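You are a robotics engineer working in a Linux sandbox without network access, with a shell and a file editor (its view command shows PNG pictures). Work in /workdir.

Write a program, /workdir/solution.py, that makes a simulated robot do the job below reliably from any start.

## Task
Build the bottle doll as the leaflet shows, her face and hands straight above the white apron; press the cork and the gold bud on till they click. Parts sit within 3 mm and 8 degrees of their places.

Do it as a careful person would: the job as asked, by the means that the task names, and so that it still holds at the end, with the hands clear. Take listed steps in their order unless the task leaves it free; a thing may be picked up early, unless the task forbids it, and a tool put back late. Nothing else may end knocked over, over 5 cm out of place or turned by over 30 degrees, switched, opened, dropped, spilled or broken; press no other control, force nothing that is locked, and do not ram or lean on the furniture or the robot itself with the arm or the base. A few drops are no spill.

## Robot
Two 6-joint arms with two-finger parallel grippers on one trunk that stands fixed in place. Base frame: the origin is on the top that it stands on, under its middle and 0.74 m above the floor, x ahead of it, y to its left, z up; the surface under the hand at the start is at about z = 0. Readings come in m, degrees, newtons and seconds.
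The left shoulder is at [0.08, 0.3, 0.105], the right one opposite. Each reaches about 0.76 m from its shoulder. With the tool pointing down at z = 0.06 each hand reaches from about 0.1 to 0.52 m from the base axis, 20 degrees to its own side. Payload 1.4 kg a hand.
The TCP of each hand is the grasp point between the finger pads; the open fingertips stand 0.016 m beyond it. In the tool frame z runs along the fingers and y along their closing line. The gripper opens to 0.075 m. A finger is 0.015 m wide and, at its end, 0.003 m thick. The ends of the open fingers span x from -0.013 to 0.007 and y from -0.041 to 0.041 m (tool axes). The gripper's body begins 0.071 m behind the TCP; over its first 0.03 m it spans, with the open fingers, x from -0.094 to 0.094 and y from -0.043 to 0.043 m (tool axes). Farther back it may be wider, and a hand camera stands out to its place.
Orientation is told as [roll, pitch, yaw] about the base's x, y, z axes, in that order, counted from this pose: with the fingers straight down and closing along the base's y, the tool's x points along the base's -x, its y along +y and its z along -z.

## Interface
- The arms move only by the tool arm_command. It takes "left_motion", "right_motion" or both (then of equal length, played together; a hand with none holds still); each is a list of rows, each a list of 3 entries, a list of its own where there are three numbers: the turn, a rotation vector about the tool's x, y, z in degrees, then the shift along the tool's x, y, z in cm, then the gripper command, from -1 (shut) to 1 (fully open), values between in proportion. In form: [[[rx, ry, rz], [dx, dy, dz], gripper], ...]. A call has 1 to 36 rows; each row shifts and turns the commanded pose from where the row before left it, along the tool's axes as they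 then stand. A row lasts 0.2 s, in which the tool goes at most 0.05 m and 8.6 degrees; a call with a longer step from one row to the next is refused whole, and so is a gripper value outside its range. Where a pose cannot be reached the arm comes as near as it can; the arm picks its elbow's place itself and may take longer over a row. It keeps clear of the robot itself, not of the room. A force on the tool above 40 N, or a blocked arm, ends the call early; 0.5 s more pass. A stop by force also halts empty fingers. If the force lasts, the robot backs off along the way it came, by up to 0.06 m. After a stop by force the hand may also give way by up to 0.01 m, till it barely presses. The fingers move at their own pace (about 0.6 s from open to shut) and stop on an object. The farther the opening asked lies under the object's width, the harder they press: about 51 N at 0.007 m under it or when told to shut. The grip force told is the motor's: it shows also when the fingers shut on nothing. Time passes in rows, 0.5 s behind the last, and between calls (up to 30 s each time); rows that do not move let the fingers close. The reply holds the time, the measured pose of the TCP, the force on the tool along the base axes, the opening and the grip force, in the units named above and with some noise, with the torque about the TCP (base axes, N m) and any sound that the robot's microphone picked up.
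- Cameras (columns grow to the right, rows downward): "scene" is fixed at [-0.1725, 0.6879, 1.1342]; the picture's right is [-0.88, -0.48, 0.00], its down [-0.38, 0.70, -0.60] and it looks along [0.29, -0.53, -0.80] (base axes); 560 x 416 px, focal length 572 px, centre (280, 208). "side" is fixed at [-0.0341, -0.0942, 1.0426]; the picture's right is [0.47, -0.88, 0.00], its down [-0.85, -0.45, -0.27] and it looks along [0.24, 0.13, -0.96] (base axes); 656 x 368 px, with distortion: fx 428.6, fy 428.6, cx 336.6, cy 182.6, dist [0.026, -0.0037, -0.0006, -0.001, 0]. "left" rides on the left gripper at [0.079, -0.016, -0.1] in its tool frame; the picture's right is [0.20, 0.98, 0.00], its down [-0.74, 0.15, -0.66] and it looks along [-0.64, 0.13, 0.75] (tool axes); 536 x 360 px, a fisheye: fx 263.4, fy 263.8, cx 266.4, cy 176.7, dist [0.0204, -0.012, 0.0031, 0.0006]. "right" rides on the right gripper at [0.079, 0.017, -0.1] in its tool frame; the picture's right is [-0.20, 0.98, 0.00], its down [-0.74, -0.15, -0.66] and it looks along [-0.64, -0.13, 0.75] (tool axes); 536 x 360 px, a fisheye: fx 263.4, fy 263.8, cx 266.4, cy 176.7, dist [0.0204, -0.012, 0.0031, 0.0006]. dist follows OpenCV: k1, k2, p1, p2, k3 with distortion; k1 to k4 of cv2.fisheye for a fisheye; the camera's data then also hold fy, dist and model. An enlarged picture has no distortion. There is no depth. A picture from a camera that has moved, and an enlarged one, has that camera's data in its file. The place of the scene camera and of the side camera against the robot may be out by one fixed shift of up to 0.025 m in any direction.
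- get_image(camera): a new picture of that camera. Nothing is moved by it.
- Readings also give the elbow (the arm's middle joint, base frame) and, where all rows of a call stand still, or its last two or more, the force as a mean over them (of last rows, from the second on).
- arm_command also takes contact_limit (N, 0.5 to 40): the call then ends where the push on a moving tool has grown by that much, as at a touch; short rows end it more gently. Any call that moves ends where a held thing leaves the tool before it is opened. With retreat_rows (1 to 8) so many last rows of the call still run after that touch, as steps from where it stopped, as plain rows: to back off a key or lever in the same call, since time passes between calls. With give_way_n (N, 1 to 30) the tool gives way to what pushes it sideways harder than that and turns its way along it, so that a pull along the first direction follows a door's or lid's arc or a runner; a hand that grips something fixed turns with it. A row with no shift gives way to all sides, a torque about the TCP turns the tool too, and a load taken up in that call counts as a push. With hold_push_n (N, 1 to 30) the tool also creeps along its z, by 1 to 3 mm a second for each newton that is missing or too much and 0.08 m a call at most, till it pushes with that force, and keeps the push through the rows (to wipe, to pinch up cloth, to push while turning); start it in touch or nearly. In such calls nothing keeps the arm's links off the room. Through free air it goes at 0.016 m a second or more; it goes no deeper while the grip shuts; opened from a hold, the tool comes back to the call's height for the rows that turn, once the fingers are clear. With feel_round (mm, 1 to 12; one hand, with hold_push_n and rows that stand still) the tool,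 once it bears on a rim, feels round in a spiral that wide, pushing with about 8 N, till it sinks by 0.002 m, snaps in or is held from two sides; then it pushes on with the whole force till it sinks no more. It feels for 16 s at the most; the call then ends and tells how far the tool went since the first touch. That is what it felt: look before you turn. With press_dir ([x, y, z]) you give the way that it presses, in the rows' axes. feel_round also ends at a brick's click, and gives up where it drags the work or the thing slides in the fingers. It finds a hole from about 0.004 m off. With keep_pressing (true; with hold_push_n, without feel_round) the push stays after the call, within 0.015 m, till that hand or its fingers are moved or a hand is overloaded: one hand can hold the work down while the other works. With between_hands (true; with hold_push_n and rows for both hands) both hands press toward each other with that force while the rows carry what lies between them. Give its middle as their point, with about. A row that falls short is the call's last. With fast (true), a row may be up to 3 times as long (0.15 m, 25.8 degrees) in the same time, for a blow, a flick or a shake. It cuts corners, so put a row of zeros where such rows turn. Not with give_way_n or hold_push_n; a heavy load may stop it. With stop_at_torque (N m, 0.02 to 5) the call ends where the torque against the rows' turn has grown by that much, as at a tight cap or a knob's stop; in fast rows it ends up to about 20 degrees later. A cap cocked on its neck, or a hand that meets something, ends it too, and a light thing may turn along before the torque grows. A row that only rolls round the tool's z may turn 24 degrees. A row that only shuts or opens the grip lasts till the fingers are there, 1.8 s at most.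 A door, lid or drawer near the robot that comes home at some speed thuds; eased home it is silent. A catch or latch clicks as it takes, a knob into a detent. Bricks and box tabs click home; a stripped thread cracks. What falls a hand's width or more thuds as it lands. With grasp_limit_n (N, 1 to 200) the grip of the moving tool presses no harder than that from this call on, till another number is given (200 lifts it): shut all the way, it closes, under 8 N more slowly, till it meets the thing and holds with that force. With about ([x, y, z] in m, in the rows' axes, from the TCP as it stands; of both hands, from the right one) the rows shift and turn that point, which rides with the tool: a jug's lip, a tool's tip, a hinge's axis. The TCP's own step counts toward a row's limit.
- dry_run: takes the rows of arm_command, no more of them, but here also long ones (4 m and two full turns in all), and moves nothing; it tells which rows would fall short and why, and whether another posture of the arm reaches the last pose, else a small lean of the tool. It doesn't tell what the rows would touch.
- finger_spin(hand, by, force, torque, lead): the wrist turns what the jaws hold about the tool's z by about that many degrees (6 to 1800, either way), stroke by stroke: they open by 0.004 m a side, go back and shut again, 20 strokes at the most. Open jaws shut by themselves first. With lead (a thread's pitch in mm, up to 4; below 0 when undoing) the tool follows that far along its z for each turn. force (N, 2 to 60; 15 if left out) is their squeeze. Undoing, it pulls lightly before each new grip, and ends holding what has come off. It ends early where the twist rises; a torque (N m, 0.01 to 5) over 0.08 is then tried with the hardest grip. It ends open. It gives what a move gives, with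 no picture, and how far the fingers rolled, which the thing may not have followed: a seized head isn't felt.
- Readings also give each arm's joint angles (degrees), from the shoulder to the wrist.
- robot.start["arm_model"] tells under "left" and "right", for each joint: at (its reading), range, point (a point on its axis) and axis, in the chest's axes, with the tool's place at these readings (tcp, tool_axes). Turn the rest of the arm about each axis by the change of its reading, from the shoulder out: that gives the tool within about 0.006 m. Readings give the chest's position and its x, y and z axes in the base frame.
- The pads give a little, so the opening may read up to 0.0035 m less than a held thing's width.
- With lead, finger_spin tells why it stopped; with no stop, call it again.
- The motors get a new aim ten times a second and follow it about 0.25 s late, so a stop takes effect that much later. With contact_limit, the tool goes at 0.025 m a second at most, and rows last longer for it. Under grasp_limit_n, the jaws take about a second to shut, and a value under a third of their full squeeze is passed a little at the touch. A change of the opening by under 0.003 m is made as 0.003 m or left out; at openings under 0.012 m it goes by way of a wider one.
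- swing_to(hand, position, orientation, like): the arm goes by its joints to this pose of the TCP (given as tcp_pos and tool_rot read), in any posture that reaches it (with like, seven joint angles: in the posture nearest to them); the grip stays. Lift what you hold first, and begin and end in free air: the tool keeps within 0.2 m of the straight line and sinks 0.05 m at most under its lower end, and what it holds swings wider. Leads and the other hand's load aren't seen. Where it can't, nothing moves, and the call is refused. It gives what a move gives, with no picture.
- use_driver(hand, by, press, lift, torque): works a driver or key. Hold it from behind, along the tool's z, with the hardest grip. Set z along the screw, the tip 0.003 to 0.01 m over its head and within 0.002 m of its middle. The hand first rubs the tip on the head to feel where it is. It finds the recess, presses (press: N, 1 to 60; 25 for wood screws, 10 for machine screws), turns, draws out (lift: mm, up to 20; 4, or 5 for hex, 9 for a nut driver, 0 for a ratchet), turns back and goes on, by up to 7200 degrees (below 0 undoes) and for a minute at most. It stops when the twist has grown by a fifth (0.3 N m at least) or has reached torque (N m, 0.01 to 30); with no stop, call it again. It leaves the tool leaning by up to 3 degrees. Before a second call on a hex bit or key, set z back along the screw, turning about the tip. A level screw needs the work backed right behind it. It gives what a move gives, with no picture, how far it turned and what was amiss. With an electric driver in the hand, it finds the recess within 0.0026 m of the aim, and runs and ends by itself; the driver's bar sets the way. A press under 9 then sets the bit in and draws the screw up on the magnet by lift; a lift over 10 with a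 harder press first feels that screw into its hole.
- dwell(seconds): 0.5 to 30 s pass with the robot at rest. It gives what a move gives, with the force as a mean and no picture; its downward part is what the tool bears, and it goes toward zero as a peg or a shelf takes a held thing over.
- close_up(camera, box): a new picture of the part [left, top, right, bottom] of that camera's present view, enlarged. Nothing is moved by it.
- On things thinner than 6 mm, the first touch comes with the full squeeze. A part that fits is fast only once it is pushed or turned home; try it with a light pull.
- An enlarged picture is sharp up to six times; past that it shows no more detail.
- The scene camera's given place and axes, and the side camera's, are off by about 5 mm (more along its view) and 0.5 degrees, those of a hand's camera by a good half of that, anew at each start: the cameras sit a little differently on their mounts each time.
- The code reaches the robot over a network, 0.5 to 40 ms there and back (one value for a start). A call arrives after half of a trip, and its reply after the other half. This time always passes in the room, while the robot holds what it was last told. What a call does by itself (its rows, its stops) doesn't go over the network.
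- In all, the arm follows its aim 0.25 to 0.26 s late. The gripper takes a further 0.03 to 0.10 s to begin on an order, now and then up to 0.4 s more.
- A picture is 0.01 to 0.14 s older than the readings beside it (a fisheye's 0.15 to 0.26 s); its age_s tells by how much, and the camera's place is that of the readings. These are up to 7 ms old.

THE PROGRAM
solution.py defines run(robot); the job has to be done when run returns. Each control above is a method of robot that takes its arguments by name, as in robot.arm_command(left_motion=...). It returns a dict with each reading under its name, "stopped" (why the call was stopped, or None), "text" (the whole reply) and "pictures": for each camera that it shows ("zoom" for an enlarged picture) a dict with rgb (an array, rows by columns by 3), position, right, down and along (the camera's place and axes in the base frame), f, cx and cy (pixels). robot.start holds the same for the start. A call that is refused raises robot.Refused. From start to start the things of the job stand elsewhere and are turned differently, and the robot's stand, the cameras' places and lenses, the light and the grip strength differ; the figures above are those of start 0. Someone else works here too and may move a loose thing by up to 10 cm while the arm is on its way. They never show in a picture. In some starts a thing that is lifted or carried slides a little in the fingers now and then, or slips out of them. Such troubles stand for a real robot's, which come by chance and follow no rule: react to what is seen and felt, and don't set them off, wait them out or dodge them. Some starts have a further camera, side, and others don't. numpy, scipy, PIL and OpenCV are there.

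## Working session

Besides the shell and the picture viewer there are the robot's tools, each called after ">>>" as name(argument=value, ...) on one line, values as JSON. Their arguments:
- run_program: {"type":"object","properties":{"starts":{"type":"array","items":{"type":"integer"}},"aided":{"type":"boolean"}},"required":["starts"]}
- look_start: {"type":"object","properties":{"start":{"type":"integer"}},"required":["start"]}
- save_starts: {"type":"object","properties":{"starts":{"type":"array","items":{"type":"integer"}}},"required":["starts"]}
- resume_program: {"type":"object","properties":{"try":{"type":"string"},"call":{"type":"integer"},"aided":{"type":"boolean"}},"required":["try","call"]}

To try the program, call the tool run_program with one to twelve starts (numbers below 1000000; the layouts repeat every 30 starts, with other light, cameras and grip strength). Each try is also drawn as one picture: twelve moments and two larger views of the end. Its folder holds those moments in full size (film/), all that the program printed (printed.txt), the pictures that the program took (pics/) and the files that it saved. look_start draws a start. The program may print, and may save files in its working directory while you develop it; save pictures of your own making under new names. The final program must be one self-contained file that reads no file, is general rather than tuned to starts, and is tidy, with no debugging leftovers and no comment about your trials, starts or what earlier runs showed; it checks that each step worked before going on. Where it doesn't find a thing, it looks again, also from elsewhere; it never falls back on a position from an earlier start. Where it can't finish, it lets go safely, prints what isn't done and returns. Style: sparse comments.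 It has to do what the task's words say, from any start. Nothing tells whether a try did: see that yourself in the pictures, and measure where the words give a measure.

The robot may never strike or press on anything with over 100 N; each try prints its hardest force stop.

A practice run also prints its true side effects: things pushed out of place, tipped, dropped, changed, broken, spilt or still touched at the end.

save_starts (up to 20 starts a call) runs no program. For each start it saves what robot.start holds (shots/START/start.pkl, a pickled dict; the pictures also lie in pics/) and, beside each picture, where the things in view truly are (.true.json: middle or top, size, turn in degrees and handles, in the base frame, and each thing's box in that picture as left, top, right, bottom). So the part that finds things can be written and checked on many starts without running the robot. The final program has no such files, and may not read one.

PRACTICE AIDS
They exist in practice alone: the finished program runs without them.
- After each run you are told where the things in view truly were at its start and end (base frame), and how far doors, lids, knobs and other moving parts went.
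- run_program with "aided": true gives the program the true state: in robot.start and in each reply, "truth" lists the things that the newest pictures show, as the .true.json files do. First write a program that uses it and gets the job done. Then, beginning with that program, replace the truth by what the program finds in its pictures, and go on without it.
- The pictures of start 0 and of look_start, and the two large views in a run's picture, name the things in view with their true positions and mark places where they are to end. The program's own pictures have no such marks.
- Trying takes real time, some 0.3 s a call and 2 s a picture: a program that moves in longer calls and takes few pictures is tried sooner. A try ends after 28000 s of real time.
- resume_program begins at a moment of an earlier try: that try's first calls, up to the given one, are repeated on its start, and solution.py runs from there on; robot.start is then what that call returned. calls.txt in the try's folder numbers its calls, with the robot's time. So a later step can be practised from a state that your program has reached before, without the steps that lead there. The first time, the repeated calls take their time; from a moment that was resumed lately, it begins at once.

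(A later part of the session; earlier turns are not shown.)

```bash
cd /workdir && cat src/f_scene.py src/g_arm.py
```

```text
BOARDS = ("left board", "right board")
LEAFLET_ROOM = Solid([np.vstack([LEAFLET.V - 6 * EX, LEAFLET.V + 120 * EX])], "white")
FAR = 30.0


def other(side):
    return "right" if side == "left" else "left"


def balls_at(X, radius):
    return np.c_[X, np.full(len(X), radius)]


def link_points(q, side):
    """Points along the forearm and wrist."""
    points = forward(q, side, True)[2]
    elbow, knuckle, wrist = (points[..., j, None, :] for j in (2, 3, 4))
    return np.concatenate([elbow + (knuckle - elbow) * np.linspace(0, 1, 7)[:, None], (knuckle + wrist) / 2, wrist], -2)


class Scene(Belief):
    """The belief with shapes: what covers what in a picture, and how much room a hand has."""

    def __init__(self, reply):
        self.kit = make_kit()
        super().__init__(reply)
        self.shapes = {name: part.shape for name, part in self.kit.items()}
        self.shapes.update({BOARDS[0]: BOARD, BOARDS[1]: BOARD, "leaflet": LEAFLET})
        self.floor = 135.0

    def loosen(self, name, sigma, about=(0, 0, 0)):
        super().loosen(name, sigma * [1, 1, 1, 1, 1, not (name in self.kit and self.kit[name].round)], about)

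    def things(self):
        return [name for name in self.shapes if self.holder(name)]

    def holder(self, name):
        """The table or the hand that bears a thing; None if its place is unknown."""
        while name not in (*SIDE, "table", None):
            name = self.parent.get(name)
        return name

    def carried(self, side):
        return [name for name in self.things() if self.holder(name) == side]

    def centre(self, name):
        return apply(self.where(name), [self.kit[name].centre])[0]

    def on_doll(self):
        return [name for name in self.kit if self.parent.get(name) == "bottle"]

    def spindle(self, name):
        """The neck or stem that a part goes on, and the doll's frame as that has it."""
        if self.kit[name].entry < STEM_TOP:
            return "bottle", self.where("bottle")
        return "cork", self.where("cork") @ pose(p=-NECK_TOP * EZ)

    def misfit(self, name):
        """How far a part is beside its place and above it, and how far it is tilted and turned."""
        T = inv(self.where("bottle")) @ self.where(name)
        return norm(T[:2, 3]), T[2, 3] - self.kit[name].seat, tilt_of(T), bearing(T[:3, 0]) * self.kit[name].faces

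    def turn_doubt(self, name):
        J = self.trace(name)[1][5]
        return np.sqrt(J @ self.P @ J)

    def support(self, X):
        height = np.zeros(np.shape(X)[:-1])
        for name in BOARDS:
            if name in self.parent:
                T = self.where(name)
                height[(np.abs((X - T[:3, 3]) @ T[:3, :2]) < BOARD.V.max(0)[:2]).all(-1)] = BOARD_TOP
        return height

    def above_ground(self, X):
        clear = X[..., 2] - self.floor
        for name, solid in zip(BOARDS + ("leaflet",), (BOARD, BOARD, LEAFLET_ROOM)):
            if name in self.parent:
                T = self.where(name)
                clear = np.minimum(clear, solid.distance((X - T[:3, 3]) @ T[:3, :3]))
        return clear

    def thing_balls(self, side, skip=()):
        """Balls (x, y, z, radius) that stand for everything on the table."""
        balls = [balls_at(np.outer(spaced(0, 600, 30), EZ), 58)]
        for name in self.things():
            if name in skip or self.holder(name) in SIDE and side in (None, self.holder(name)):
                continue
            shape, T = self.shapes[name], self.where(name)
            if name in self.kit:
                balls.append(balls_at(apply(T, shape.points[:int(60 + 4 * shape.radius)]), 1.0))
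            else:
                edges = shape.creases[shape.creases[:, 2] > BOARD_TOP - 1, :3]
                balls.append(balls_at(apply(T, edges), 8 if name == "leaflet" else 0))
            if name == "right board":
                balls.append(balls_at(apply(T, PEGS[:-2]), 3.5))
        return np.vstack(balls)

    def arm_balls(self, side, T=None):
        T = self.where(side) if T is None else T
        gap = self.gap[side] / 2
        hand = [[-1, y, 8, 12] for y in (gap, -gap)] + [[-10, y, -12, 20] for y in (gap, -gap)]
        hand += [[x, y, z, 30] for x, z in ((-18, -42), (-18, -72), (-50, -62), (-80, -72)) for y in (gap + 8, 0, -gap - 8)]
        hand += [[-44, 0, z, 40] for z in (-110, -150, -190)] + [[x, 0, -115, 28] for x in (0, 40, 85)]
        hand = np.array(hand, float)
        balls = np.vstack([np.c_[apply(T, hand[:, :3]), hand[:, 3]], balls_at(link_points(self.joints_for(side, T), side), 48)])
        return balls + [0, 0, 0, 8]

    def clearance(self, side, T, gap, balls, carrying=True, ground=True):
        """For each hand pose, the least distance from the ground and the balls, up to FAR."""
        hand = hand_shape(round(gap))
        corners, links = apply(T, hand.V), link_points(self.joints_for(side, T), side)
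        own_foot = np.maximum(norm(corners[..., :2] - foot_of(side)[:2]) - 58, corners[..., 2] - 180)
        clear = np.minimum(own_foot.min(-1), FAR)
        if ground:
            clear = np.minimum.reduce([clear, (self.above_ground(corners) - hand.V_padding).min(-1), self.above_ground(links).min(-1) - 45])
        coarse = np.vstack([balls[balls[:, 3] > 4], balls[balls[:, 3] <= 4][::12]])
        clear = np.minimum(clear, (norm(links[:, :, None] - coarse[:, :3]) - coarse[:, 3]).min((1, 2)) - 48)
        movers = [(hand, T)]
        for name in self.carried(side) if carrying else ():
            held = T @ inv(self.where(side)) @ self.where(name)
            clear = np.minimum(clear, self.above_ground(apply(held, self.shapes[name].points[:80])).min(-1))
            movers.append((self.shapes[name], held))
        for shape, poses in movers:
            X = apply(inv(poses), balls[:, :3])
            reach = (balls[:, 3] + FAR)[:, None]
            i, j = np.nonzero(((X > shape.V.min(0) - reach) & (X < shape.V.max(0) + reach)).all(-1))
            np.minimum.at(clear, i, shape.distance(X[i, j]) - balls[j, 3])
        return clear

    def covers(self, side, camera, skip=(), hands=True):
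        back = inv(camera)
        covers = [(self.shapes[name], back @ self.where(name)) for name in self.things() if name not in skip]
        if hands:
            covers += [(hand_shape(round(self.gap[s]), s != side), back @ self.where(s)) for s in SIDE]
        return covers

    def sight(self, side, name):
        """A thing's pose in a camera's frame, and how its twist depends on the state."""
        (camera, K), (T, J) = self.trace(side + " camera"), self.trace(name)
        M = inv(camera) @ T
        return M, J - adjoint(inv(M)) @ K

    def absorb(self, pic, name, shape, fit, gate=np.inf):
        M, J = self.sight(pic.camera, name)
        middle = fit.points[0].mean(0)
        ray = middle - inv(fit.T)[:3, 3]
        size = 1 + np.sqrt(np.mean(np.sum((fit.points[0] - middle) * fit.points[1], 1) ** 2))
        pixel = norm(ray) / pic.f[0]
        doubt = np.diag(spread(0.1 + 0.0003 * norm(ray) + 0.5 * pixel, 0.1 + 8 / shape.radius + 30 * pixel / size) ** 2)
        doubt[:3, :3] += np.outer(ray, ray) * (0.002 + (0.04 + 0.35 * pixel) / size) ** 2
        A = fit.root @ adjoint(pose(p=middle))
        miss = fit.rest - fit.root @ untwist(inv(fit.T) @ M)
        return self.update(fit.root @ J, miss, np.eye(6) + A @ doubt @ A.T, gate)

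    def match(self, pic, shape, M, C, covers):
        """The best fit to the picture around pose M with covariance C."""
        X, m = shape.outline(inv(M)[:3, 3], 100)[:2]
        if not len(X):
            return Fit(M)
        J = np.c_[m, np.cross(X, m)]
        wide = 2.5 * np.sqrt(np.percentile(np.einsum("ij,jk,ik->i", J, C, J), 70))
        middle = apply(M, [shape.middle])[0]
        fine = max(0.9, 3 * norm(middle) / pic.f[0])
        first = np.clip(wide, 1.5 * fine, max(0.3 * shape.radius if isinstance(shape, Solid) else 5, 2 * fine))
        reaches = np.r_[np.geomspace(first, fine, 2 + int(np.log(first / fine) / 0.6)), fine]
        prior = M, np.linalg.inv(np.linalg.cholesky(C))
        starts = [M]
        if wide > 1.5 * first:
            turns = np.arange(6) * np.pi / 3
            sideways = np.c_[np.cos(turns), np.sin(turns), 0 * turns] @ swing(EZ, middle).T
            starts += list(shifted(M, sideways * min(0.6 * wide, 2 * first)))
        if len(starts) > 1:
            M = max((refine(shape, pic, T, reaches[:2], covers, prior, 150) for T in starts), key=lambda f: f.score).T
        return refine(shape, pic, M, reaches, covers, prior)

    def measure(self, pic, name, moved=None):
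        """Refines a thing's pose from a picture just taken. moved: how far it may have been pushed unnoticed."""
        side, shape = pic.camera, self.shapes[name]
        covers = self.covers(side, self.where(side + " camera"), [name])
        M, J = self.sight(side, name)
        A = adjoint(pose(p=shape.middle))
        C = J @ self.P @ J.T + A @ np.diag(spread(0.25, 0.4) ** 2) @ A.T
        fit, loose = self.match(pic, shape, M, C, covers), False
        if moved is not None:
            second = self.match(pic, shape, M, C + A @ np.diag(moved ** 2) @ A.T, covers)
            sunk = name in self.on_doll() and self.misfit(name)[1] + (inv(M) @ second.T)[2, 3] < -2
            if second.score > 1.12 * fit.score + 0.02 and not sunk:
                fit, loose = second, True
        if name == "bottle" and fit.score > 0.25 and not self.on_doll():
            turn, doubt = apron_turn(pic, fit.T, covers)
            if doubt:
                DBG.note("apron", turn / DEG, doubt / DEG)  #D
                self.recast(name, pose(rotz(turn + bearing((inv(M) @ fit.T)[:3, 0]))))
                self.loosen(name, doubt * np.r_[0 * EZ, EZ])
                fit = refine(shape, pic, fit.T @ pose(rotz(turn)), [2, 1, 1], covers)
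        paint = paint_score(shape, pic, fit.T, covers) if name in self.kit else 1.2 * fit.score
        seen = fit.count >= 30 and fit.score > 0.2 and paint > 0.45
        surprise = -1  #D
        if seen:
            if loose:
                self.loosen(name, moved, shape.middle)
            surprise = self.absorb(pic, name, shape, fit, 9)
            if surprise > 9 and moved is not None:
                self.loosen(name, moved, shape.middle)
                surprise = self.absorb(pic, name, shape, fit, 9)
            seen = surprise <= 9
        DBG.measured(self, pic, name, M, fit, paint, loose, surprise, seen)  #D
        return seen

    def measure_fingers(self, pic):
        side = pic.camera
        M, J = self.sight(side, side)
        shape = hand_shape(round(self.gap[side]), False)
        fit = self.match(pic, shape, M, J @ self.P @ J.T + np.diag(spread(0.3, 0.1) ** 2), ())
        DBG.measured(self, pic, "fingers", M, fit, 1, False, -1, fit.score > 0.25)  #D
        return fit.score > 0.25 and self.absorb(pic, side, shape, fit, 6) <= 6


# ---------------------------------------------------------------- moving

class Setback(Exception):
    """A step didn't go as planned; the job takes stock and tries again."""


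class GiveUp(Exception):
    """The job can't be finished."""


def resting_pose(side):
    return pose(tool_rot(0, 35 * DEG), [320, 385 * SIDE[side], 255])


def shortened(way, free):
    """The stops after the first that are left when every stop that can be skipped is skipped."""
    if len(way) == 1:
        return []
    last = next(i for i in range(len(way) - 1, 0, -1) if i == 1 or free(way[0], way[i]))
    return [way[last]] + shortened(way[last:], free)


class Arm:
    """One arm. Poses given to it are true ones; aim is the reading that it is sent to while it exerts force."""

    def __init__(self, robot, scene, side):
        self.robot, self.scene, self.side = robot, scene, side
        self.aim = self.told = scene.read[side]
        self.opening, self.force, self.adrift = 75.0, np.zeros(3), False
        self.gain, self.clicked = np.ones(3, np.float32), False

    @property
    def T(self):
        return self.scene.where(self.side)

    def reading_for(self, T):
        return forward(self.scene.joints_for(self.side, T), self.side)

    def commands(self, aims, forces):
        return forward(pushing(inverse(aims, self.side), self.side, forces), self.side)

    def send(self, aims, rest=0, force=None):
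        before, self.force = self.force, self.force if force is None else force
        told = self.commands(np.array(aims), np.linspace(before, self.force, len(aims) + 1)[1:])
        told = np.array([self.told, *told, *[told[-1]] * rest])
        steps = untwist(inv(told[:-1]) @ told[1:])
        rows = [[(d[3:] / DEG).tolist(), (d[:3] / 10).tolist(), self.opening / 37.5 - 1] for d in steps]
        for first in range(0, len(rows), 36):
            try:
                reply = self.robot.arm_command(**{self.side + "_motion": rows[first:first + 36]})
            except self.robot.Refused as refusal:
                self.start_afresh(True)
                raise Setback(f"a move was refused: {refusal}")
            self.scene.note(reply)
            self.clicked |= any(sound in str(reply.get("heard")) for sound in ("click", "snap"))
            trouble = reply["stopped"] or next((key for key in reply if "out of reach" in key), None)
            if trouble:
                self.start_afresh(True)
                raise Setback(f"the {self.side} arm stopped: {trouble}")
        self.aim, self.told = aims[-1], told[-1]

    def start_afresh(self, adrift):
        """Takes the arm to be told to stay where it is; if adrift, that is taken up again in free air."""
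        self.aim, self.adrift = self.scene.read[self.side], adrift
        self.force = self.force * (not adrift)
        self.told = self.commands(self.aim, self.force)

    def exert(self, newtons):
        """Has the tool pull up, or push down, with that force where it is."""
        if newtons != self.force[2]:
            self.send([self.aim] * int(1 + abs(newtons - self.force[2]) / 3), 1, newtons * EZ)

    def bear_down(self, newtons):
        """Pushes straight down from where the tool has got to."""
        self.send([self.scene.read[self.side]] * 2, 2, -newtons * EZ)

    def can_bear(self, newtons):
        return slack_of(pushing(inverse(self.scene.read[self.side], self.side), self.side, -newtons * EZ)) > 0

    def follow(self, dense, speed, rest):
        """Runs along closely spaced aims, easing in and out."""
        steps = untwist(inv(dense[:-1]) @ dense[1:])
        effort = np.r_[0, np.cumsum(np.maximum(norm(steps[:, :3]) / speed, norm(steps[:, 3:]) / (7.5 * DEG)) + 1e-9)]
        count = int(effort[-1]) + 1 + 2 * (effort[-1] > 1.5)
        pace = np.minimum(1, np.minimum(np.arange(1, count + 1), np.arange(count, 0, -1)) / 2.5)
        pace = pace if pace.sum() >= effort[-1] else np.ones(count)
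        at = np.interp(np.cumsum(pace) / pace.sum() * effort[-1], effort, np.arange(len(dense)))
        i = np.minimum(at.astype(int), len(steps) - 1)
        self.send(dense[i] @ twist(steps[i] * (at - i)[:, None]), rest)

    def glide(self, T, speed=14, rest=1):
        self.follow(blend(self.aim, self.reading_for(T), np.linspace(0, 1, 12)), speed, rest)

    def nudge(self, T, speed=5, gain=1.0):
        """Moves the aim by as much as the hand is off T, so that friction and sag drop out."""
        lag = untwist(inv(self.scene.read[self.side]) @ self.aim)
        lag = lag / np.maximum(np.repeat(norm(lag.reshape(2, 3)), 3) / spread(8, 1.2), 1)
        step = gain * untwist(inv(self.scene.read[self.side]) @ self.reading_for(T))
        aim = self.scene.read[self.side] @ twist(step) @ twist(lag)
        self.follow(blend(self.aim, aim, np.linspace(0, 1, 4)), speed, 1)

    def lag(self):
        return (self.aim - self.scene.read[self.side])[:3, 3]

    def settle(self, T, tolerance, point=(0, 0, 0)):
        """Nudges till a point of the tool is within the tolerance (sideways, in height) of its place."""
        for _ in range(5):
            off = (apply(T, [point]) - apply(self.T, [point]))[0]
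            near = norm(off[:2]) < tolerance[0] and abs(off[2]) < tolerance[1]
            if near and norm(untwist(inv(self.T) @ T)[3:]) < 0.9 * DEG or norm(self.lag()) > 7:
                break
            self.nudge(T, 3, 0.85)

    def relax(self):
        self.follow(blend(self.aim, self.scene.read[self.side], np.linspace(0, 1, 4)), 5, 1)

    def grip(self, opening):
        opening = float(np.clip(opening, 0, 75))
        if opening != self.opening:
            self.opening = opening
            self.send([self.aim], 2)

    def route(self, goal):
        """Joint-space waypoints to the goal that keep clear of everything, or None."""
        scene, side = self.scene, self.side
        balls = np.vstack([scene.thing_balls(side), scene.arm_balls(other(side))])
        start, end = scene.joints(side), scene.joints_for(side, goal)
        ends = np.array([self.T, goal])
        tight = scene.clearance(side, ends, scene.gap[side], balls)

        def free(a, b):
            q = a + np.outer(np.linspace(0, 1, 4 + int(np.abs(b - a).max() / (1.8 * DEG))), b - a)
            T = scene.truly(side, q)
            away = norm(T[:, None, :3, 3] - ends[:, :3, 3])
            needed = np.minimum(14, (tight - 2 + 0.12 * away).min(1))
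            return (scene.clearance(side, T, scene.gap[side], balls) >= needed).all()

        if free(start, end):
            return [end]
        rng, trees = np.random.default_rng(0), ([[start]], [[end]])
        for k in range(120):
            tree, facing = trees[k % 2], trees[1 - k % 2]
            path = tree[-1 if rng.random() < 0.5 else rng.integers(len(tree))]
            q = path[-1] + rng.normal(0, 14 * DEG, (60, 6)) * rng.uniform(0.2, 1.2, (60, 1))
            q = q[slack_of(q) > 4 * DEG]
            T = scene.truly(side, q)
            merit = scene.clearance(side, T, scene.gap[side], balls) + 0.12 * np.minimum(T[:, 2, 3], 300)
            merit -= 14 * norm(q - facing[0][0]) + 10 * norm(q - path[-1])
            step = next((q[i] for i in np.argsort(-merit)[:3] if free(path[-1], q[i])), None)
            if step is not None:
                tree.append(path + [step])
                for rest in (facing[0], facing[-1], min(facing, key=lambda branch: norm(branch[-1] - step))):
                    if free(step, rest[-1]):
                        return shortened((tree[-1] + rest[::-1])[::-1 if k % 2 else 1], free)
        return None

    def travel(self, way):
        for q in way:
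            start = inverse(self.aim, self.side)
            dense = forward(start + np.outer(np.linspace(0, 1, 60), q - start), self.side)
            self.follow(dense, 30 if self.scene.carried(self.side) else 40, int(q is way[-1]))
        if self.adrift:
            self.start_afresh(False)

    def picture(self, points=None, margin=0.0):
        """A new picture from this hand: the whole view, or enlarged around the points."""
        if points is None:
            data = self.robot.get_image(camera=self.side)["pictures"][self.side]
        else:
            whole = Picture(self.robot.start["pictures"][self.side], self.side)
            X = apply(inv(self.scene.where(self.side + " camera")), points)
            uv, pad = whole.project(X), (margin * whole.f[0] / norm(X))[:, None]
            low, high = (uv - pad).min(0), (uv + pad).max(0)
            half = int(np.clip((high - low).max() / 2, 45, whole.size.min() / 2 - 1))
            u, v = np.clip((low + high) / 2, half, whole.size - half).astype(int).tolist()
            data = self.robot.close_up(camera=self.side, box=[u - half, v - half, u + half, v + half])["pictures"]["zoom"]
        pic = Picture(data, self.side)
        pic.gain, pic.reply = self.gain, self.scene.reply
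        pic.number = DBG.npic  #D
        return pic
```

```bash
cd /workdir && cat src/h_plan.py src/i_find.py
```

```text
# ---------------------------------------------------------------- planning

HOVER, STAND_OFF, LIFT = 16.0, 48.0, 32.0
FRONT = -140 * DEG


@lru_cache(maxsize=None)
def grips_on(part):
    """Tool poses in the part's frame, with a cost for gripping near the edge of the pads."""
    seats = [(7 - m, 16 - m, m) for m in (10, 8, 6.5, 5.2, 4.2, 3.3)] + [(-0.5, 16 - m, m) for m in (7, 5.5, 4.4)]
    seats = np.array([s for s in seats if s[2] > (4 if part.holds[0] > 8 else 0) and s[2] > (7.5 if part.holds[0] > 22 else 0)])
    slants = np.array([0, 28, -28, 50, -50] if "black" in part.paints else [0]) * DEG
    turn, slant, lean, height, k = grid(spaced(0, 345, 15) * DEG, slants, spaced(-180, 172.5, 7.5) * DEG, part.holds, range(len(seats)))
    if "green" in part.paints:
        turn = np.where(np.sin(turn) >= 0, 1, -1) * np.pi / 2 + wrap(2 * turn + np.pi) / 4.5
    R = rotz(turn) @ rot(np.outer(slant, EX)) @ tool_rot(0, lean)
    x, z, margin = seats[k].T
    G = pose(R, np.outer(height, EZ) - x[:, None] * R[..., 0] - z[:, None] * R[..., 2])
    return G, 4 / margin + 0.3 * np.abs(slant) + 0.004 * (height - part.holds[0])


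def own_room(part, G, gap):
    """For each grip, how far the hand keeps off the part itself with the fingers that far apart."""
    X = apply(inv(G), part.shape.points)
    i, j = np.nonzero((np.abs(X[..., 1]) > gap / 2 - 4) | (X[..., 2] < -50))
    room = np.full(len(G), 4.0)
    np.minimum.at(room, i, hand_shape(round(gap)).distance(X[i, j]))
    return room


def posture_cost(q):
    slack = slack_of(q)
    return np.where(slack > 3 * DEG, 4 * DEG / np.maximum(slack, 0.01) + 0.12 * (q[..., 4] ** 2 + q[..., 5] ** 2), np.inf)


def outward(side, point):
    return bearing(point - foot_of(side))


def backed(T, distances):
    return shifted(T, -np.multiply.outer(distances, T[:3, 2]))


def cheapest(cost, most):
    order = np.argsort(cost, axis=None)[:most]
    return order[np.isfinite(cost.ravel()[order])]


class Planner:
    def __init__(self, scene):
        self.scene = scene

    def reachable(self, side, T, slack=2 * DEG):
        return (slack_of(self.scene.joints_for(side, T)) > slack).all()

    def view(self, side, point, distance, rise, azimuth=None, skip=(), avoid=(), gap=0):
        """A hand pose whose camera sees the point from about that distance, elevation and compass direction."""
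        scene = self.scene
        turn, lean, bank, across = grid(spaced(-135, 135, 15), spaced(-40, 100, 7), [-25, 0, 25], [-0.4, 0, 0.4])
        R, mount = tool_rot(outward(side, point) + turn * DEG, lean * DEG, bank * DEG), scene.local[side + " camera"]
        rays = np.einsum("nij,nj->ni", R @ mount[:3, :3], unit(np.c_[across, -0.27 + 0 * across, 1 + 0 * across]))
        T = pose(R, point - distance * rays - R @ mount[:3, 3])
        q = scene.joints_for(side, T)
        cost = posture_cost(q) + 3 * np.abs(np.arcsin(-rays[:, 2]) - rise) + 0.25 * norm(q - scene.joints(side)) + 0.6 * np.abs(across)
        if azimuth is not None:
            cost += 1.5 * np.abs(wrap(bearing(rays)[:, None] - np.atleast_1d(azimuth))).min(1)
        lowest = (apply(T, hand_shape(round(gap)).V)[..., 2]).min(1)
        cost[(lowest < max(scene.floor + 22, 62)) | (T[:, 0, 3] > (470 if scene.floor else 560))] = np.inf
        balls = np.vstack([scene.thing_balls(side), *[scene.arm_balls(other(side), H) for H in avoid]])
        covers = scene.covers(side, pose(), skip, False) + [(hand_shape(round(scene.gap[other(side)])), H) for H in avoid[:1]]
        probes = point + np.array([[0, 0, 0], [8, 0, 4], [-8, 0, 4], [0, 8, 4], [0, -8, 4]])
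        for chunk in np.array_split(cheapest(cost, 900), 30):
            for i in chunk[scene.clearance(side, T[chunk], gap, balls) > 20] if len(chunk) else ():
                eye = (T[i] @ mount)[:3, 3]
                if not any(s.blocks(apply(inv(H), [eye])[0], apply(inv(H), probes), 0).any() for s, H in covers):
                    return T[i]
        return None

    def open_grips(self, side, name):
        """The grips on a part as it lies that the arm reaches without touching the ground, with their costs."""
        scene, part = self.scene, self.scene.kit[name]
        G, cost = grips_on(part)
        T = scene.where(name)
        keep = (G[:, :3, 2] @ T[2, :3] < (0.1 if name == "cork" or T[2, 3] > 60 else -0.5)) & (G[:, :3, 0] @ T[2, :3] < 0.75)
        G, cost, H = G[keep], cost[keep], T @ G[keep]
        hand = hand_shape(round(part.width + 8))
        keep = (apply(H, hand.V)[..., 2] - hand.V_padding).min(1) > 1
        G, cost, H = G[keep], cost[keep], H[keep]
        cost = cost + posture_cost(scene.joints_for(side, H)) + 0.5 * np.abs(H[:, 2, 1])
        keep = np.isfinite(cost)
        G, cost, H = G[keep], cost[keep], H[keep]
        keep = (scene.above_ground(apply(H, hand.V)) - hand.V_padding).min(1, initial=FAR) > 1
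        G, cost = G[keep], cost[keep]
        room = np.max([own_room(part, G, part.width + extra) for extra in (8, 22)], 0)
        keep = (own_room(part, G, part.width + 2.5) > -0.2) & (room > 2)
        return G[keep], (cost + 0.2 * (4 - room))[keep]

    def opening_for(self, side, name, H, held_at=None, extras=(22, 14, 8), least=1.0):
        """How wide the fingers can open around the part with the hand at H, or None if they can't get there."""
        scene, part = self.scene, self.scene.kit[name]
        path = backed(H, np.array([0, 12, 28, STAND_OFF]))
        G = inv(scene.where(name) if held_at is None else held_at) @ path[:1]
        if not self.reachable(side, path):
            return None
        balls = scene.thing_balls(side, [name])
        for extra in extras:
            gap = round(part.width + extra)
            if own_room(part, G, gap)[0] > 1 + least and scene.clearance(side, path, gap, balls, False).min() > least:
                return gap
        return None

    def can_pick(self, side, name, G):
        H = self.scene.where(name) @ G
        return self.reachable(side, shifted(H, LIFT * EZ)) and self.opening_for(side, name, H) is not None

    def can_put(self, side, name, goal, G, rise):
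        scene, H = self.scene, goal @ G
        path = shifted(H, np.outer(np.linspace(0, rise, 6), EZ))
        least = -3 if scene.parent[name] == side else 0.5
        if not self.reachable(side, path) or self.opening_for(side, name, H, goal, (14, 8), least) is None:
            return False
        return scene.clearance(side, path, scene.kit[name].width, scene.thing_balls(side, [name]), False).min() > least

    def best_move(self, side, name, G, cost, goals, rise):
        """The cheapest workable grip and goal; goals and cost have a row for each choice and a column for each grip."""
        H, held = goals @ G, self.scene.holder(name) == side
        cost = cost + np.maximum(*(posture_cost(self.scene.joints_for(side, shifted(H, h * EZ))) for h in (0, rise)))
        if self.scene.kit[name].clicks and rise != LIFT:
            q = self.scene.joints_for(side, H)
            pushed = pushing(q, side, -24 * EZ)
            cost = cost + posture_cost(pushed) + 5 * np.abs(pushed - q).max(-1)
        picks, tries = {}, 0
        for k in cheapest(cost, 4000):
            choice, i = divmod(k, len(G))
            if i not in picks:
                picks[i], tries = 3 * (held or self.can_pick(side, name, G[i])), tries + 1
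            if picks[i] or held:
                if self.can_put(side, name, goals[choice, i], G[i], rise):
                    return cost[choice, i], G[i], goals[choice, i]
                picks[i], tries = picks[i] - 1, tries + 1
            if tries > 250:
                break
        return None

    def grips(self, side, name):
        if self.scene.parent[name] == side:
            return inv(self.scene.local[name])[None], np.zeros(1)
        return self.open_grips(side, name)

    def onto_doll(self, side, name):
        scene, part = self.scene, self.scene.kit[name]
        G, cost = self.grips(side, name)
        level = np.abs(G[:, 2, 1]) < 0.3
        G, cost = G[level], cost[level]
        seat = scene.spindle(name)[1] @ pose(p=part.seat * EZ)
        heading = outward(side, seat[:3, 3]) - bearing(seat[:3, 0]) - (bearing(G[:, :3, 1]) - np.pi / 2)
        spins = 0 * heading[None] if part.faces else heading + spaced(-60, 60, 15)[:, None] * DEG
        if scene.parent[name] == "bottle":
            spins = 0 * heading[None] + (0 if part.faces else bearing(scene.local[name][:3, 0]))
            return self.best_move(side, name, G, cost, seat @ pose(rotz(spins)), 0)
        return self.best_move(side, name, G, cost, seat @ pose(rotz(spins)), part.entry - part.seat + HOVER)

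    def room_at(self, X, skip):
        """How far each spot is from things and from steps in the ground."""
        balls = self.scene.thing_balls(None, skip)
        balls = balls[balls[:, 2] < 100][::2]
        return np.array([(norm(balls[:, :2] - x[:2]) - balls[:, 3]).min() for x in X])

    def work_spot(self):
        """A free spot on the table that both hands reach well."""
        X = np.stack(grid(spaced(240, 480, 10), spaced(-180, 180, 10), [0.0]), -1)
        room, reach = self.room_at(X, ["bottle"]), np.maximum(*(norm((X - foot_of(s))[:, :2]) for s in SIDE))
        cost = np.abs(reach - 390) / 100 + np.maximum(300 - X[:, 0], 0) / 100 + (np.maximum(85 - room, 0) / 40) ** 2
        cost[(self.scene.support(X) > 0) | (room < 36) | (self.scene.above_ground(X + 5 * EZ) < 4)] = np.inf
        return X[cost.argmin()] if np.isfinite(cost.min()) else self.scene.where("bottle")[:3, 3]

    def bottle_move(self, side, spot):
        """Brings the bottle to the spot with its apron as nearly toward the right arm as one grip allows."""
        G, cost = self.grips(side, "bottle")
        yaws = spaced(-180, 172.5, 7.5) * DEG
        goals = np.repeat(pose(rotz(FRONT + yaws), spot)[:, None], len(G), 1)
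        return self.best_move(side, "bottle", G, cost + 2.5 * np.maximum(np.abs(yaws) - 0.1, 0)[:, None], goals, LIFT)

    def turn_spots(self, side, name):
        X = np.stack(grid(spaced(190, 440, 10), spaced(-470, 420, 10), [0.0]), -1)
        reach = norm((X - foot_of(side))[:, :2])
        X, reach = X[(reach > 200) & (reach < 400)], reach[(reach > 200) & (reach < 400)]
        X[:, 2] = self.scene.support(X)
        room = self.room_at(X, [name])
        cost = np.abs(reach - 280) / 150 + (np.maximum(80 - room, 0) / 40) ** 2 + np.maximum(np.abs(X[:, 1]) - 380, 0) / 60
        if "bottle" in self.scene.parent and name != "bottle":
            cost += np.maximum(150 - norm((X - self.scene.where("bottle")[:3, 3])[:, :2]), 0) / 40
        cost[room < self.scene.kit[name].width / 2 + 8] = np.inf
        spots = []
        while len(spots) < 3 and np.isfinite(cost.min()):
            spots.append(X[cost.argmin()])
            cost[norm(X - spots[-1]) < 70] = np.inf
        return spots

    def turn_over(self, side, name):
        """A grip, and a pose to set the part down in, that bring it nearest to standing the way it is needed."""
        scene, part = self.scene, self.scene.kit[name]
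        G, grip_cost = self.grips(side, name)
        keep = np.argsort(grip_cost + np.random.default_rng(0).uniform(0, 0.5, len(G)))[:1500]
        G, grip_cost = G[keep], grip_cost[keep]
        turn, lean, bank = grid(spaced(-120, 120, 15), spaced(-45, 52.5, 7.5), spaced(-40, 40, 8))
        hand, doll = hand_shape(round(part.width + 8)), scene.where("bottle")
        for spot in self.turn_spots(side, name) if len(G) else ():
            away = outward(side, spot)
            R = tool_rot(away + turn * DEG, lean * DEG, bank * DEG)
            low = (R[:, 2] @ hand.V.T - hand.V_padding).min(1)
            arm_cost = posture_cost(scene.joints_for(side, pose(R, spot + 25 * EZ))) + np.where(low < -30, np.inf, 0)
            R, low, arm_cost = (a[np.isfinite(arm_cost)] for a in (R, low, arm_cost))
            tilted = np.einsum("jab,ib->jia", R, G[:, 2, :3])
            tilt = np.arccos(np.clip(np.abs(tilted[..., 2]) if part.flips else tilted[..., 2], -1, 1))
            cost = 2 * tilt + 0.6 * np.clip(tilt - 0.25, 0, 1) * (1 - np.cos(bearing(tilted) - away))
            if part.faces:
                front = np.einsum("jab,ib->jia", R, G[:, 0, :3])
                wanted = bearing(doll[:3, 0]) + away - outward(side, doll[:3, 3])
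                cost += 0.6 * np.maximum(np.abs(wrap(bearing(front) - wanted)) - 0.3, 0)
            ups, which = np.unique(R[:, 2].round(4), axis=0, return_inverse=True)
            bottom = np.array([(H @ ups.T).min(0) for H in apply(inv(G), part.shape.points[:200])]).T[which.ravel()]
            drop = np.maximum(bottom - low[:, None] + 1.3, 0.3)
            cost += np.where(drop < 6, 0.08 * drop, np.inf) + 0.5 * grip_cost + 0.5 * arm_cost[:, None]
            best = np.argsort(cost, 0)[:4]
            columns = np.arange(len(G))
            goals = pose(R[best]) @ inv(G)
            middle = goals[..., :3, :3] @ part.centre + goals[..., :3, 3]
            goals[..., :2, 3] += spot[:2] - middle[..., :2]
            goals[..., 2, 3] += spot[2] + (drop - bottom)[best, columns]
            move = self.best_move(side, name, G, 2 * cost[best, columns], goals, LIFT)
            if move:
                return move
        return None


# ---------------------------------------------------------------- finding things

CELL = 4.0
GROUND = np.stack(np.meshgrid(spaced(92, 640, CELL), spaced(-600, 560, CELL), [0.0], indexing="ij"), -1)[:, :, 0]
TABLE_RGB = np.array([131.0, 135.5, 132.0])
CORK_HOLE = np.array([65.0, -45.0, BOARD_TOP])


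def mean_under(image, mask):
    return cv2.filter2D(image.astype(np.float32), -1, (mask / mask.sum()).astype(np.float32), borderType=cv2.BORDER_CONSTANT)


@lru_cache(maxsize=None)
def attitudes(part):
    """Rotations that sample all the ways a part may lie."""
    step = min(20 * DEG, 9 / part.shape.radius)
    tilts = [0, 20, 40, 60, 78, 94, 113, 135, 157, 180][:6 if part.flips else None] if part.shape.radius < 50 else [0, 93]
    axes = [rotz(a) @ rot(t * DEG * EY) @ EZ for t in tilts
            for a in np.linspace(0, 2 * np.pi, 1 + int(2 * np.pi * np.sin(t * DEG) / step), endpoint=False)]
    return (swing(EZ, np.array(axes))[:, None] @ rotz(spaced(0, 336 * part.faces, 24) * DEG)).reshape(-1, 3, 3)


def uncovered(pic, covers):
    """A mask of the picture that is 1 where none of the covers is in the way."""
    uv = np.stack(np.meshgrid(*(np.arange(2, n, 4) for n in pic.size)), -1)
    rays = pic.rays(uv.reshape(-1, 2))
    free = in_view(pic, 900 * rays, covers, 0) & (rays[:, 2] > 0.45)
    return cv2.erode(cv2.resize(free.reshape(uv.shape[:2]).astype(np.uint8), tuple(pic.size.tolist())), np.ones((7, 7), np.uint8))


def lookup(pic, image, X):
    """Values of an image that belongs to the picture, at the table-frame points X; 0 outside of it."""
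    uv = pic.project((X - pic.pose[:3, 3]) @ pic.pose[:3, :3]).astype(np.float32)
    return cv2.remap(image.astype(np.float32), uv[..., 0], uv[..., 1], cv2.INTER_LINEAR)


class Patch:
    """An enlarged picture boiled down to how much each spot speaks for each of a shape's paints."""

    def __init__(self, pic, shape, distance, covers):
        self.pic, self.shape = pic, shape
        self.cell = max(1.2, shape.radius / 18) * pic.f[0] / distance
        uv = np.stack(np.meshgrid(*(np.arange(0, n, self.cell) for n in pic.size)), -1)
        F = features(sample(pic, uv, 0.35 * self.cell))
        free = in_view(pic, (distance - 0.3 * shape.radius) * pic.rays(uv.reshape(-1, 2)), covers, 0).reshape(F.shape[:2])
        like = np.array([likeness(F, paint) ** 0.5 for paint in range(ANY + 1)])
        for plain in (norm(F[..., 1:]) < 0.2, like[colour("wood")] > 0.7):
            if (plain & free).mean() > 0.2:
                like = like * (1 - 0.75 * np.exp(-0.5 * norm((F - np.median(F[plain & free], 0)) / [0.3, 0.06, 0.07]) ** 2))
        like[ANY] = like[[paint for paint in np.unique(shape.paint) if paint != ANY]].max(0)
        self.evidence = ((like - 0.42) * free).astype(np.float32)

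    def slide(self, poses, most):
        """Each pose shifted across the picture to where it covers most evidence, and how much that is."""
        shape, skin, rim = self.shape, self.shape.skin[:260], 2 * most + 2
        padded = np.pad(self.evidence, ((0, 0), (rim, rim), (rim, rim)))
        windows = np.lib.stride_tricks.sliding_window_view(padded, (2 * most + 1,) * 2, (1, 2))
        covered, moved = [], []
        for T in poses:
            X = apply(T, shape.V[skin])
            area = -np.sum(unit(X) * (shape.N[skin] @ T[:3, :3].T), -1)
            cells = np.round(self.pic.project(X[area > 0]) / self.cell).astype(int) + rim - most
            u, v = np.clip(cells, 0, np.array(windows.shape[2:0:-1]) - 1).T
            total = np.tensordot(area[area > 0], windows[shape.paint[skin][area > 0], v, u], 1)
            shift = (np.array(np.unravel_index(total.argmax(), total.shape))[::-1] - most) * self.cell
            centre = apply(T, [shape.middle])[0]
            covered.append(total.max())
            moved.append(shifted(T, self.pic.rays(self.pic.project(centre) + shift) * norm(centre) - centre))
        return np.array(covered), np.array(moved)


class Finder:
    """Spots things in wide pictures, and makes out how they lie in enlarged ones."""

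    def __init__(self, scene):
        self.scene, self.pictures = scene, []

    def balance(self, side):
        """Channel gains that give the table its usual colour."""
        rgb = np.vstack([pic.rgb[:110, 60:-60].reshape(-1, 3)[::7] for pic in self.pictures if pic.camera == side])
        plain = rgb[norm(features(rgb)[:, 1:]) < 0.22]
        return (TABLE_RGB / np.median(plain, 0)).astype(np.float32) if len(plain) > 500 else np.ones(3, np.float32)

    def replay(self, pictures):
        """Goes through earlier pictures, with the arms taken to be where they were then."""
        now = self.scene.reply
        for pic in pictures:
            self.scene.note(pic.reply)
            yield pic
        self.scene.note(now)

    def review(self):
        scene = self.scene
        for pic in self.replay(self.pictures):
            pic.pose, pic.F = scene.where(pic.camera + " camera"), features(cv2.GaussianBlur(pic.rgb * pic.gain, (0, 0), 0.8))
            pic.free = uncovered(pic, scene.covers(pic.camera, pic.pose, list(scene.kit) + list(BOARDS)))

    def measure_board(self, side, name):
        """Calibrates an arm on a board, beginning with the picture that shows most of it."""
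        if name in self.scene.parent:
            rim = apply(self.scene.where(name), BOARD.creases[:, :3])[None]
            shown = {pic: lookup(pic, pic.free, rim).mean() for pic in self.pictures if pic.camera == side}
            for pic in self.replay(sorted((pic for pic in shown if shown[pic] > 0.3), key=shown.get, reverse=True)):
                self.scene.measure(pic, name, spread([6, 6, 0.1], [0.02, 0.02, 1]))

    def from_above(self, height):
        """For each wide picture: the ground's colour features, and a weight for how well it shows them."""
        X = GROUND + np.multiply.outer(height, EZ)
        return [(lookup(pic, pic.F, X), (lookup(pic, pic.free, X) > 0.99) * np.clip(unit(pic.pose[:3, 3] - X)[..., 2] / 0.35 - 1, 0, 1))
                for pic in self.pictures]

    def spot_fixtures(self):
        self.review()
        self.spot_boards()
        doubt = self.scene.P.copy()
        for _ in range(2):
            self.scene.P = doubt.copy()
            for side in SIDE:
                self.measure_board(side, side + " board")
        for side in SIDE:
            self.measure_board(side, other(side) + " board")
        self.review()
        if "leaflet" not in self.scene.parent:
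            self.spot_leaflet()
            self.review()

    def spot_boards(self):
        maps = self.from_above(BOARD_TOP)
        wood = sum((np.sqrt(likeness(F, colour("wood"))) - 0.35) * w for F, w in maps) / (sum(w for _, w in maps) + 0.3)
        k = spaced(-180, 180, CELL)
        offsets, yaws = np.stack(np.meshgrid(k, k, [0], indexing="ij"), -1)[:, :, 0], spaced(-45, 45, 3) * DEG
        beyond = [(np.abs(offsets @ rotz(yaw))[..., :2] - BOARD.V.max(0)[:2]).max(-1) for yaw in yaws]
        scores = np.array([mean_under(wood, b < 0) - 0.3 * mean_under(wood, (b > 0) & (b < 20)) for b in beyond])
        for name, sign in zip(BOARDS, (1, -1)):
            yaw, i, j = np.unravel_index(np.argmax(scores * (sign * GROUND[..., 1] > 0)), scores.shape)
            DBG.note("board", name, scores[yaw, i, j])  #D
            if name not in self.scene.parent and scores[yaw, i, j] > 0.2:
                self.scene.put(name, "table", pose(rotz(yaws[yaw]), GROUND[i, j]), spread([14, 14, 0.2], [0.05, 0.05, 4]))

    def spot_leaflet(self):
        """Looks for its grid of drawings on white paper."""
        y, slant = spaced(-460, 460, 6), spaced(11, 287, 6)
        across, up = np.meshgrid(spaced(-228, 228, 6), slant, indexing="ij")
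        near = np.min([np.hypot(across - a, (up - b) * 0.7) for a in (152, 54, -48, -149) for b in (216, 130, 47)], 0)
        drawn, blank, beside = near < 17, (near > 30) & (np.abs(across) < 208) & (up < 255), np.abs(across) > 214
        layers = []
        for pic in self.pictures:
            ink = np.clip(norm(pic.F[..., 1:]) / 0.25, 0, 1)
            layers.append(np.dstack([ink, np.clip((pic.F[..., 0] - 5.0) / 0.2, -1, 1) * (1 - ink)]) * pic.free[..., None])

        def best_of(xs, yaws):
            found = []
            for x, yaw in zip(*grid(xs, yaws)):
                X = apply(pose(rotz(yaw * DEG), x * EX) @ SHEET, np.stack(grid([0], y, slant), -1)).reshape(len(y), -1, 3)
                ink, paper = np.moveaxis(sum(lookup(pic, layer, X) for pic, layer in zip(self.pictures, layers)), -1, 0)
                score = mean_under(ink, drawn) + mean_under(0.3 * paper - ink, blank) - 0.12 * mean_under(paper, beside)
                found.append((score[:, len(slant) // 2].max(), x, y[score[:, len(slant) // 2].argmax()], yaw))
            return max(found)

        _, x, _, yaw = best_of(spaced(470, 610, 14), spaced(-8, 8, 4))
        score, x, y, yaw = best_of(x + spaced(-9, 9, 3), yaw + spaced(-3, 3, 1))
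        DBG.note("leaflet", score)  #D
        if score > 0.4:
            self.scene.put("leaflet", "table", pose(rotz(yaw * DEG), x * EX) @ pose(p=y * EY), spread(3, 1))

    def candidates(self, name):
        """Spots where the wide pictures show a patch of the part's colour, the likeliest first."""
        scene, part = self.scene, self.scene.kit[name]
        ground = scene.support(GROUND)
        radius = {"bottle": 28, "cork": 11}.get(name, part.width / 2) / CELL
        alike, shown = 0, 0.25
        for F, w in self.from_above(ground + (45 if name == "bottle" else min(part.centre[2], 12))):
            like = np.max([likeness(F, colour(paint)) for paint in part.paints], 0) ** 0.5
            for plain in ((w > 0) & (ground > 0), (w > 0) & (ground == 0)):
                if plain.sum() > 200:
                    like = like * (1 - np.exp(-0.5 * norm((F - np.median(F[plain], 0)) / [0.45, 0.07, 0.08]) ** 2))
            alike, shown = alike + like * w, shown + w
        alike, k = alike / shown, np.arange(-int(radius) - 7, int(radius) + 8)
        r, quarter = np.hypot(k[:, None], k), np.arctan2(k[:, None], k) // (np.pi / 2) % 4
        around = np.max([mean_under(alike, (r > radius + 2.5) & (r < radius + 7) & (quarter == i)) for i in range(4)], 0)
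        score = mean_under(alike, r < 0.85 * radius) - 0.8 * around
        for known in scene.things():
            if known in scene.kit and known != name and scene.holder(known) == "table":
                score[norm(GROUND[..., :2] - scene.centre(known)[:2]) < scene.kit[known].width / 2 + 3] = 0
        for foot, size in [(foot_of(side), 95) for side in SIDE] + [(0 * EZ, 120)]:
            score[norm(GROUND[..., :2] - foot[:2]) < size] = 0
        spots = []
        while len(spots) < 4 and score.max() > 0.03:
            at = np.unravel_index(score.argmax(), score.shape)
            spots.append(GROUND[at] + ground[at] * EZ)
            DBG.note("candidate", name, spots[-1], score[at])  #D
            score[norm(GROUND - GROUND[at]) < 30] = 0
        return spots

    def identify(self, pic, name, spot, parent="table"):
        """Makes out how a part lies that is on the ground near the spot, or in a hand with its centre there."""
        scene, part = self.scene, self.scene.kit[name]
        shape, camera, R = part.shape, scene.where(pic.camera + " camera"), attitudes(part)
        heights = -((shape.points - part.centre) @ R[:, 2].T).min(0) * (parent == "table")
        guesses = inv(camera) @ pose(R, spot + np.outer(heights, EZ) - R @ part.centre)
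        covers = scene.covers(pic.camera, camera, [name])
        patch = Patch(pic, shape, norm(spot - camera[:3, 3]), covers)
        cover, guesses = patch.slide(guesses, 12)
        starts, left = [], cover.copy()
        for k in range(10):
            i = np.argmax(left - 1e6 * (R[:, 2, 2] < 0.999) * (k == 0))
            starts.append(guesses[i])
            agree = np.einsum("nij,ij->nj", R, R[i])
            left[(agree.min(1) if part.faces else agree[:, 2]) > np.cos(26 * DEG)] = -np.inf
        root = np.diag(1 / spread(0.25 * shape.radius, 20)) @ adjoint(pose(p=-part.centre))
        reaches = np.array([4.5, 3, 2, 1.4, 1.1]) * max(1, shape.radius / 40)
        fits = [refine(shape, pic, T, reaches, covers, (T, root), 200) for T in starts]
        fits = [refine(shape, pic, fit.T, [1.5, 1.0, 1.0], covers, (fit.T, root)) for fit in fits]
        cover = patch.slide(np.array([fit.T for fit in fits]), 0)[0]
        merit = np.array([fit.score for fit in fits]) + 0.5 * (cover / max(cover.max(), 1) - 1)
        for i, fit in enumerate(fits):
            X, tilt = apply(camera @ fit.T, shape.points), tilt_of(camera @ fit.T)
            merit[i] -= fit.count < 40
            if parent == "table":
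                merit[i] -= 0.03 * max(abs((X[:, 2] - scene.support(X)).min()) - 5, 0)
                merit[i] += 0.1 * (np.abs(tilt - [0, part.lies, np.pi]).min() < 9 * DEG) + 0.02 * (tilt < 9 * DEG)
        fit = fits[merit.argmax()]
        turn, doubt = apron_turn(pic, fit.T, covers) if name == "bottle" else (0, 0)
        if doubt:
            fit = refine(shape, pic, fit.T @ pose(rotz(turn)), [2, 1, 1], covers)
        paint = paint_score(shape, pic, fit.T, covers)
        seen = merit.max() > 0.2 and fit.score > 0.22 and paint > 0.5
        DBG.note("identify", name, [(round(m, 2), round(f.score, 2), round(tilt_of(camera @ f.T) / DEG)) for m, f in zip(merit.tolist(), fits)])  #D
        if seen:
            scene.put(name, parent, inv(scene.where(parent)) @ camera @ fit.T, spread(25, 20))
            scene.absorb(pic, name, shape, fit)
        DBG.measured(scene, pic, name, fit.T, fit, paint, False, -2, seen)  #D
        return seen
```

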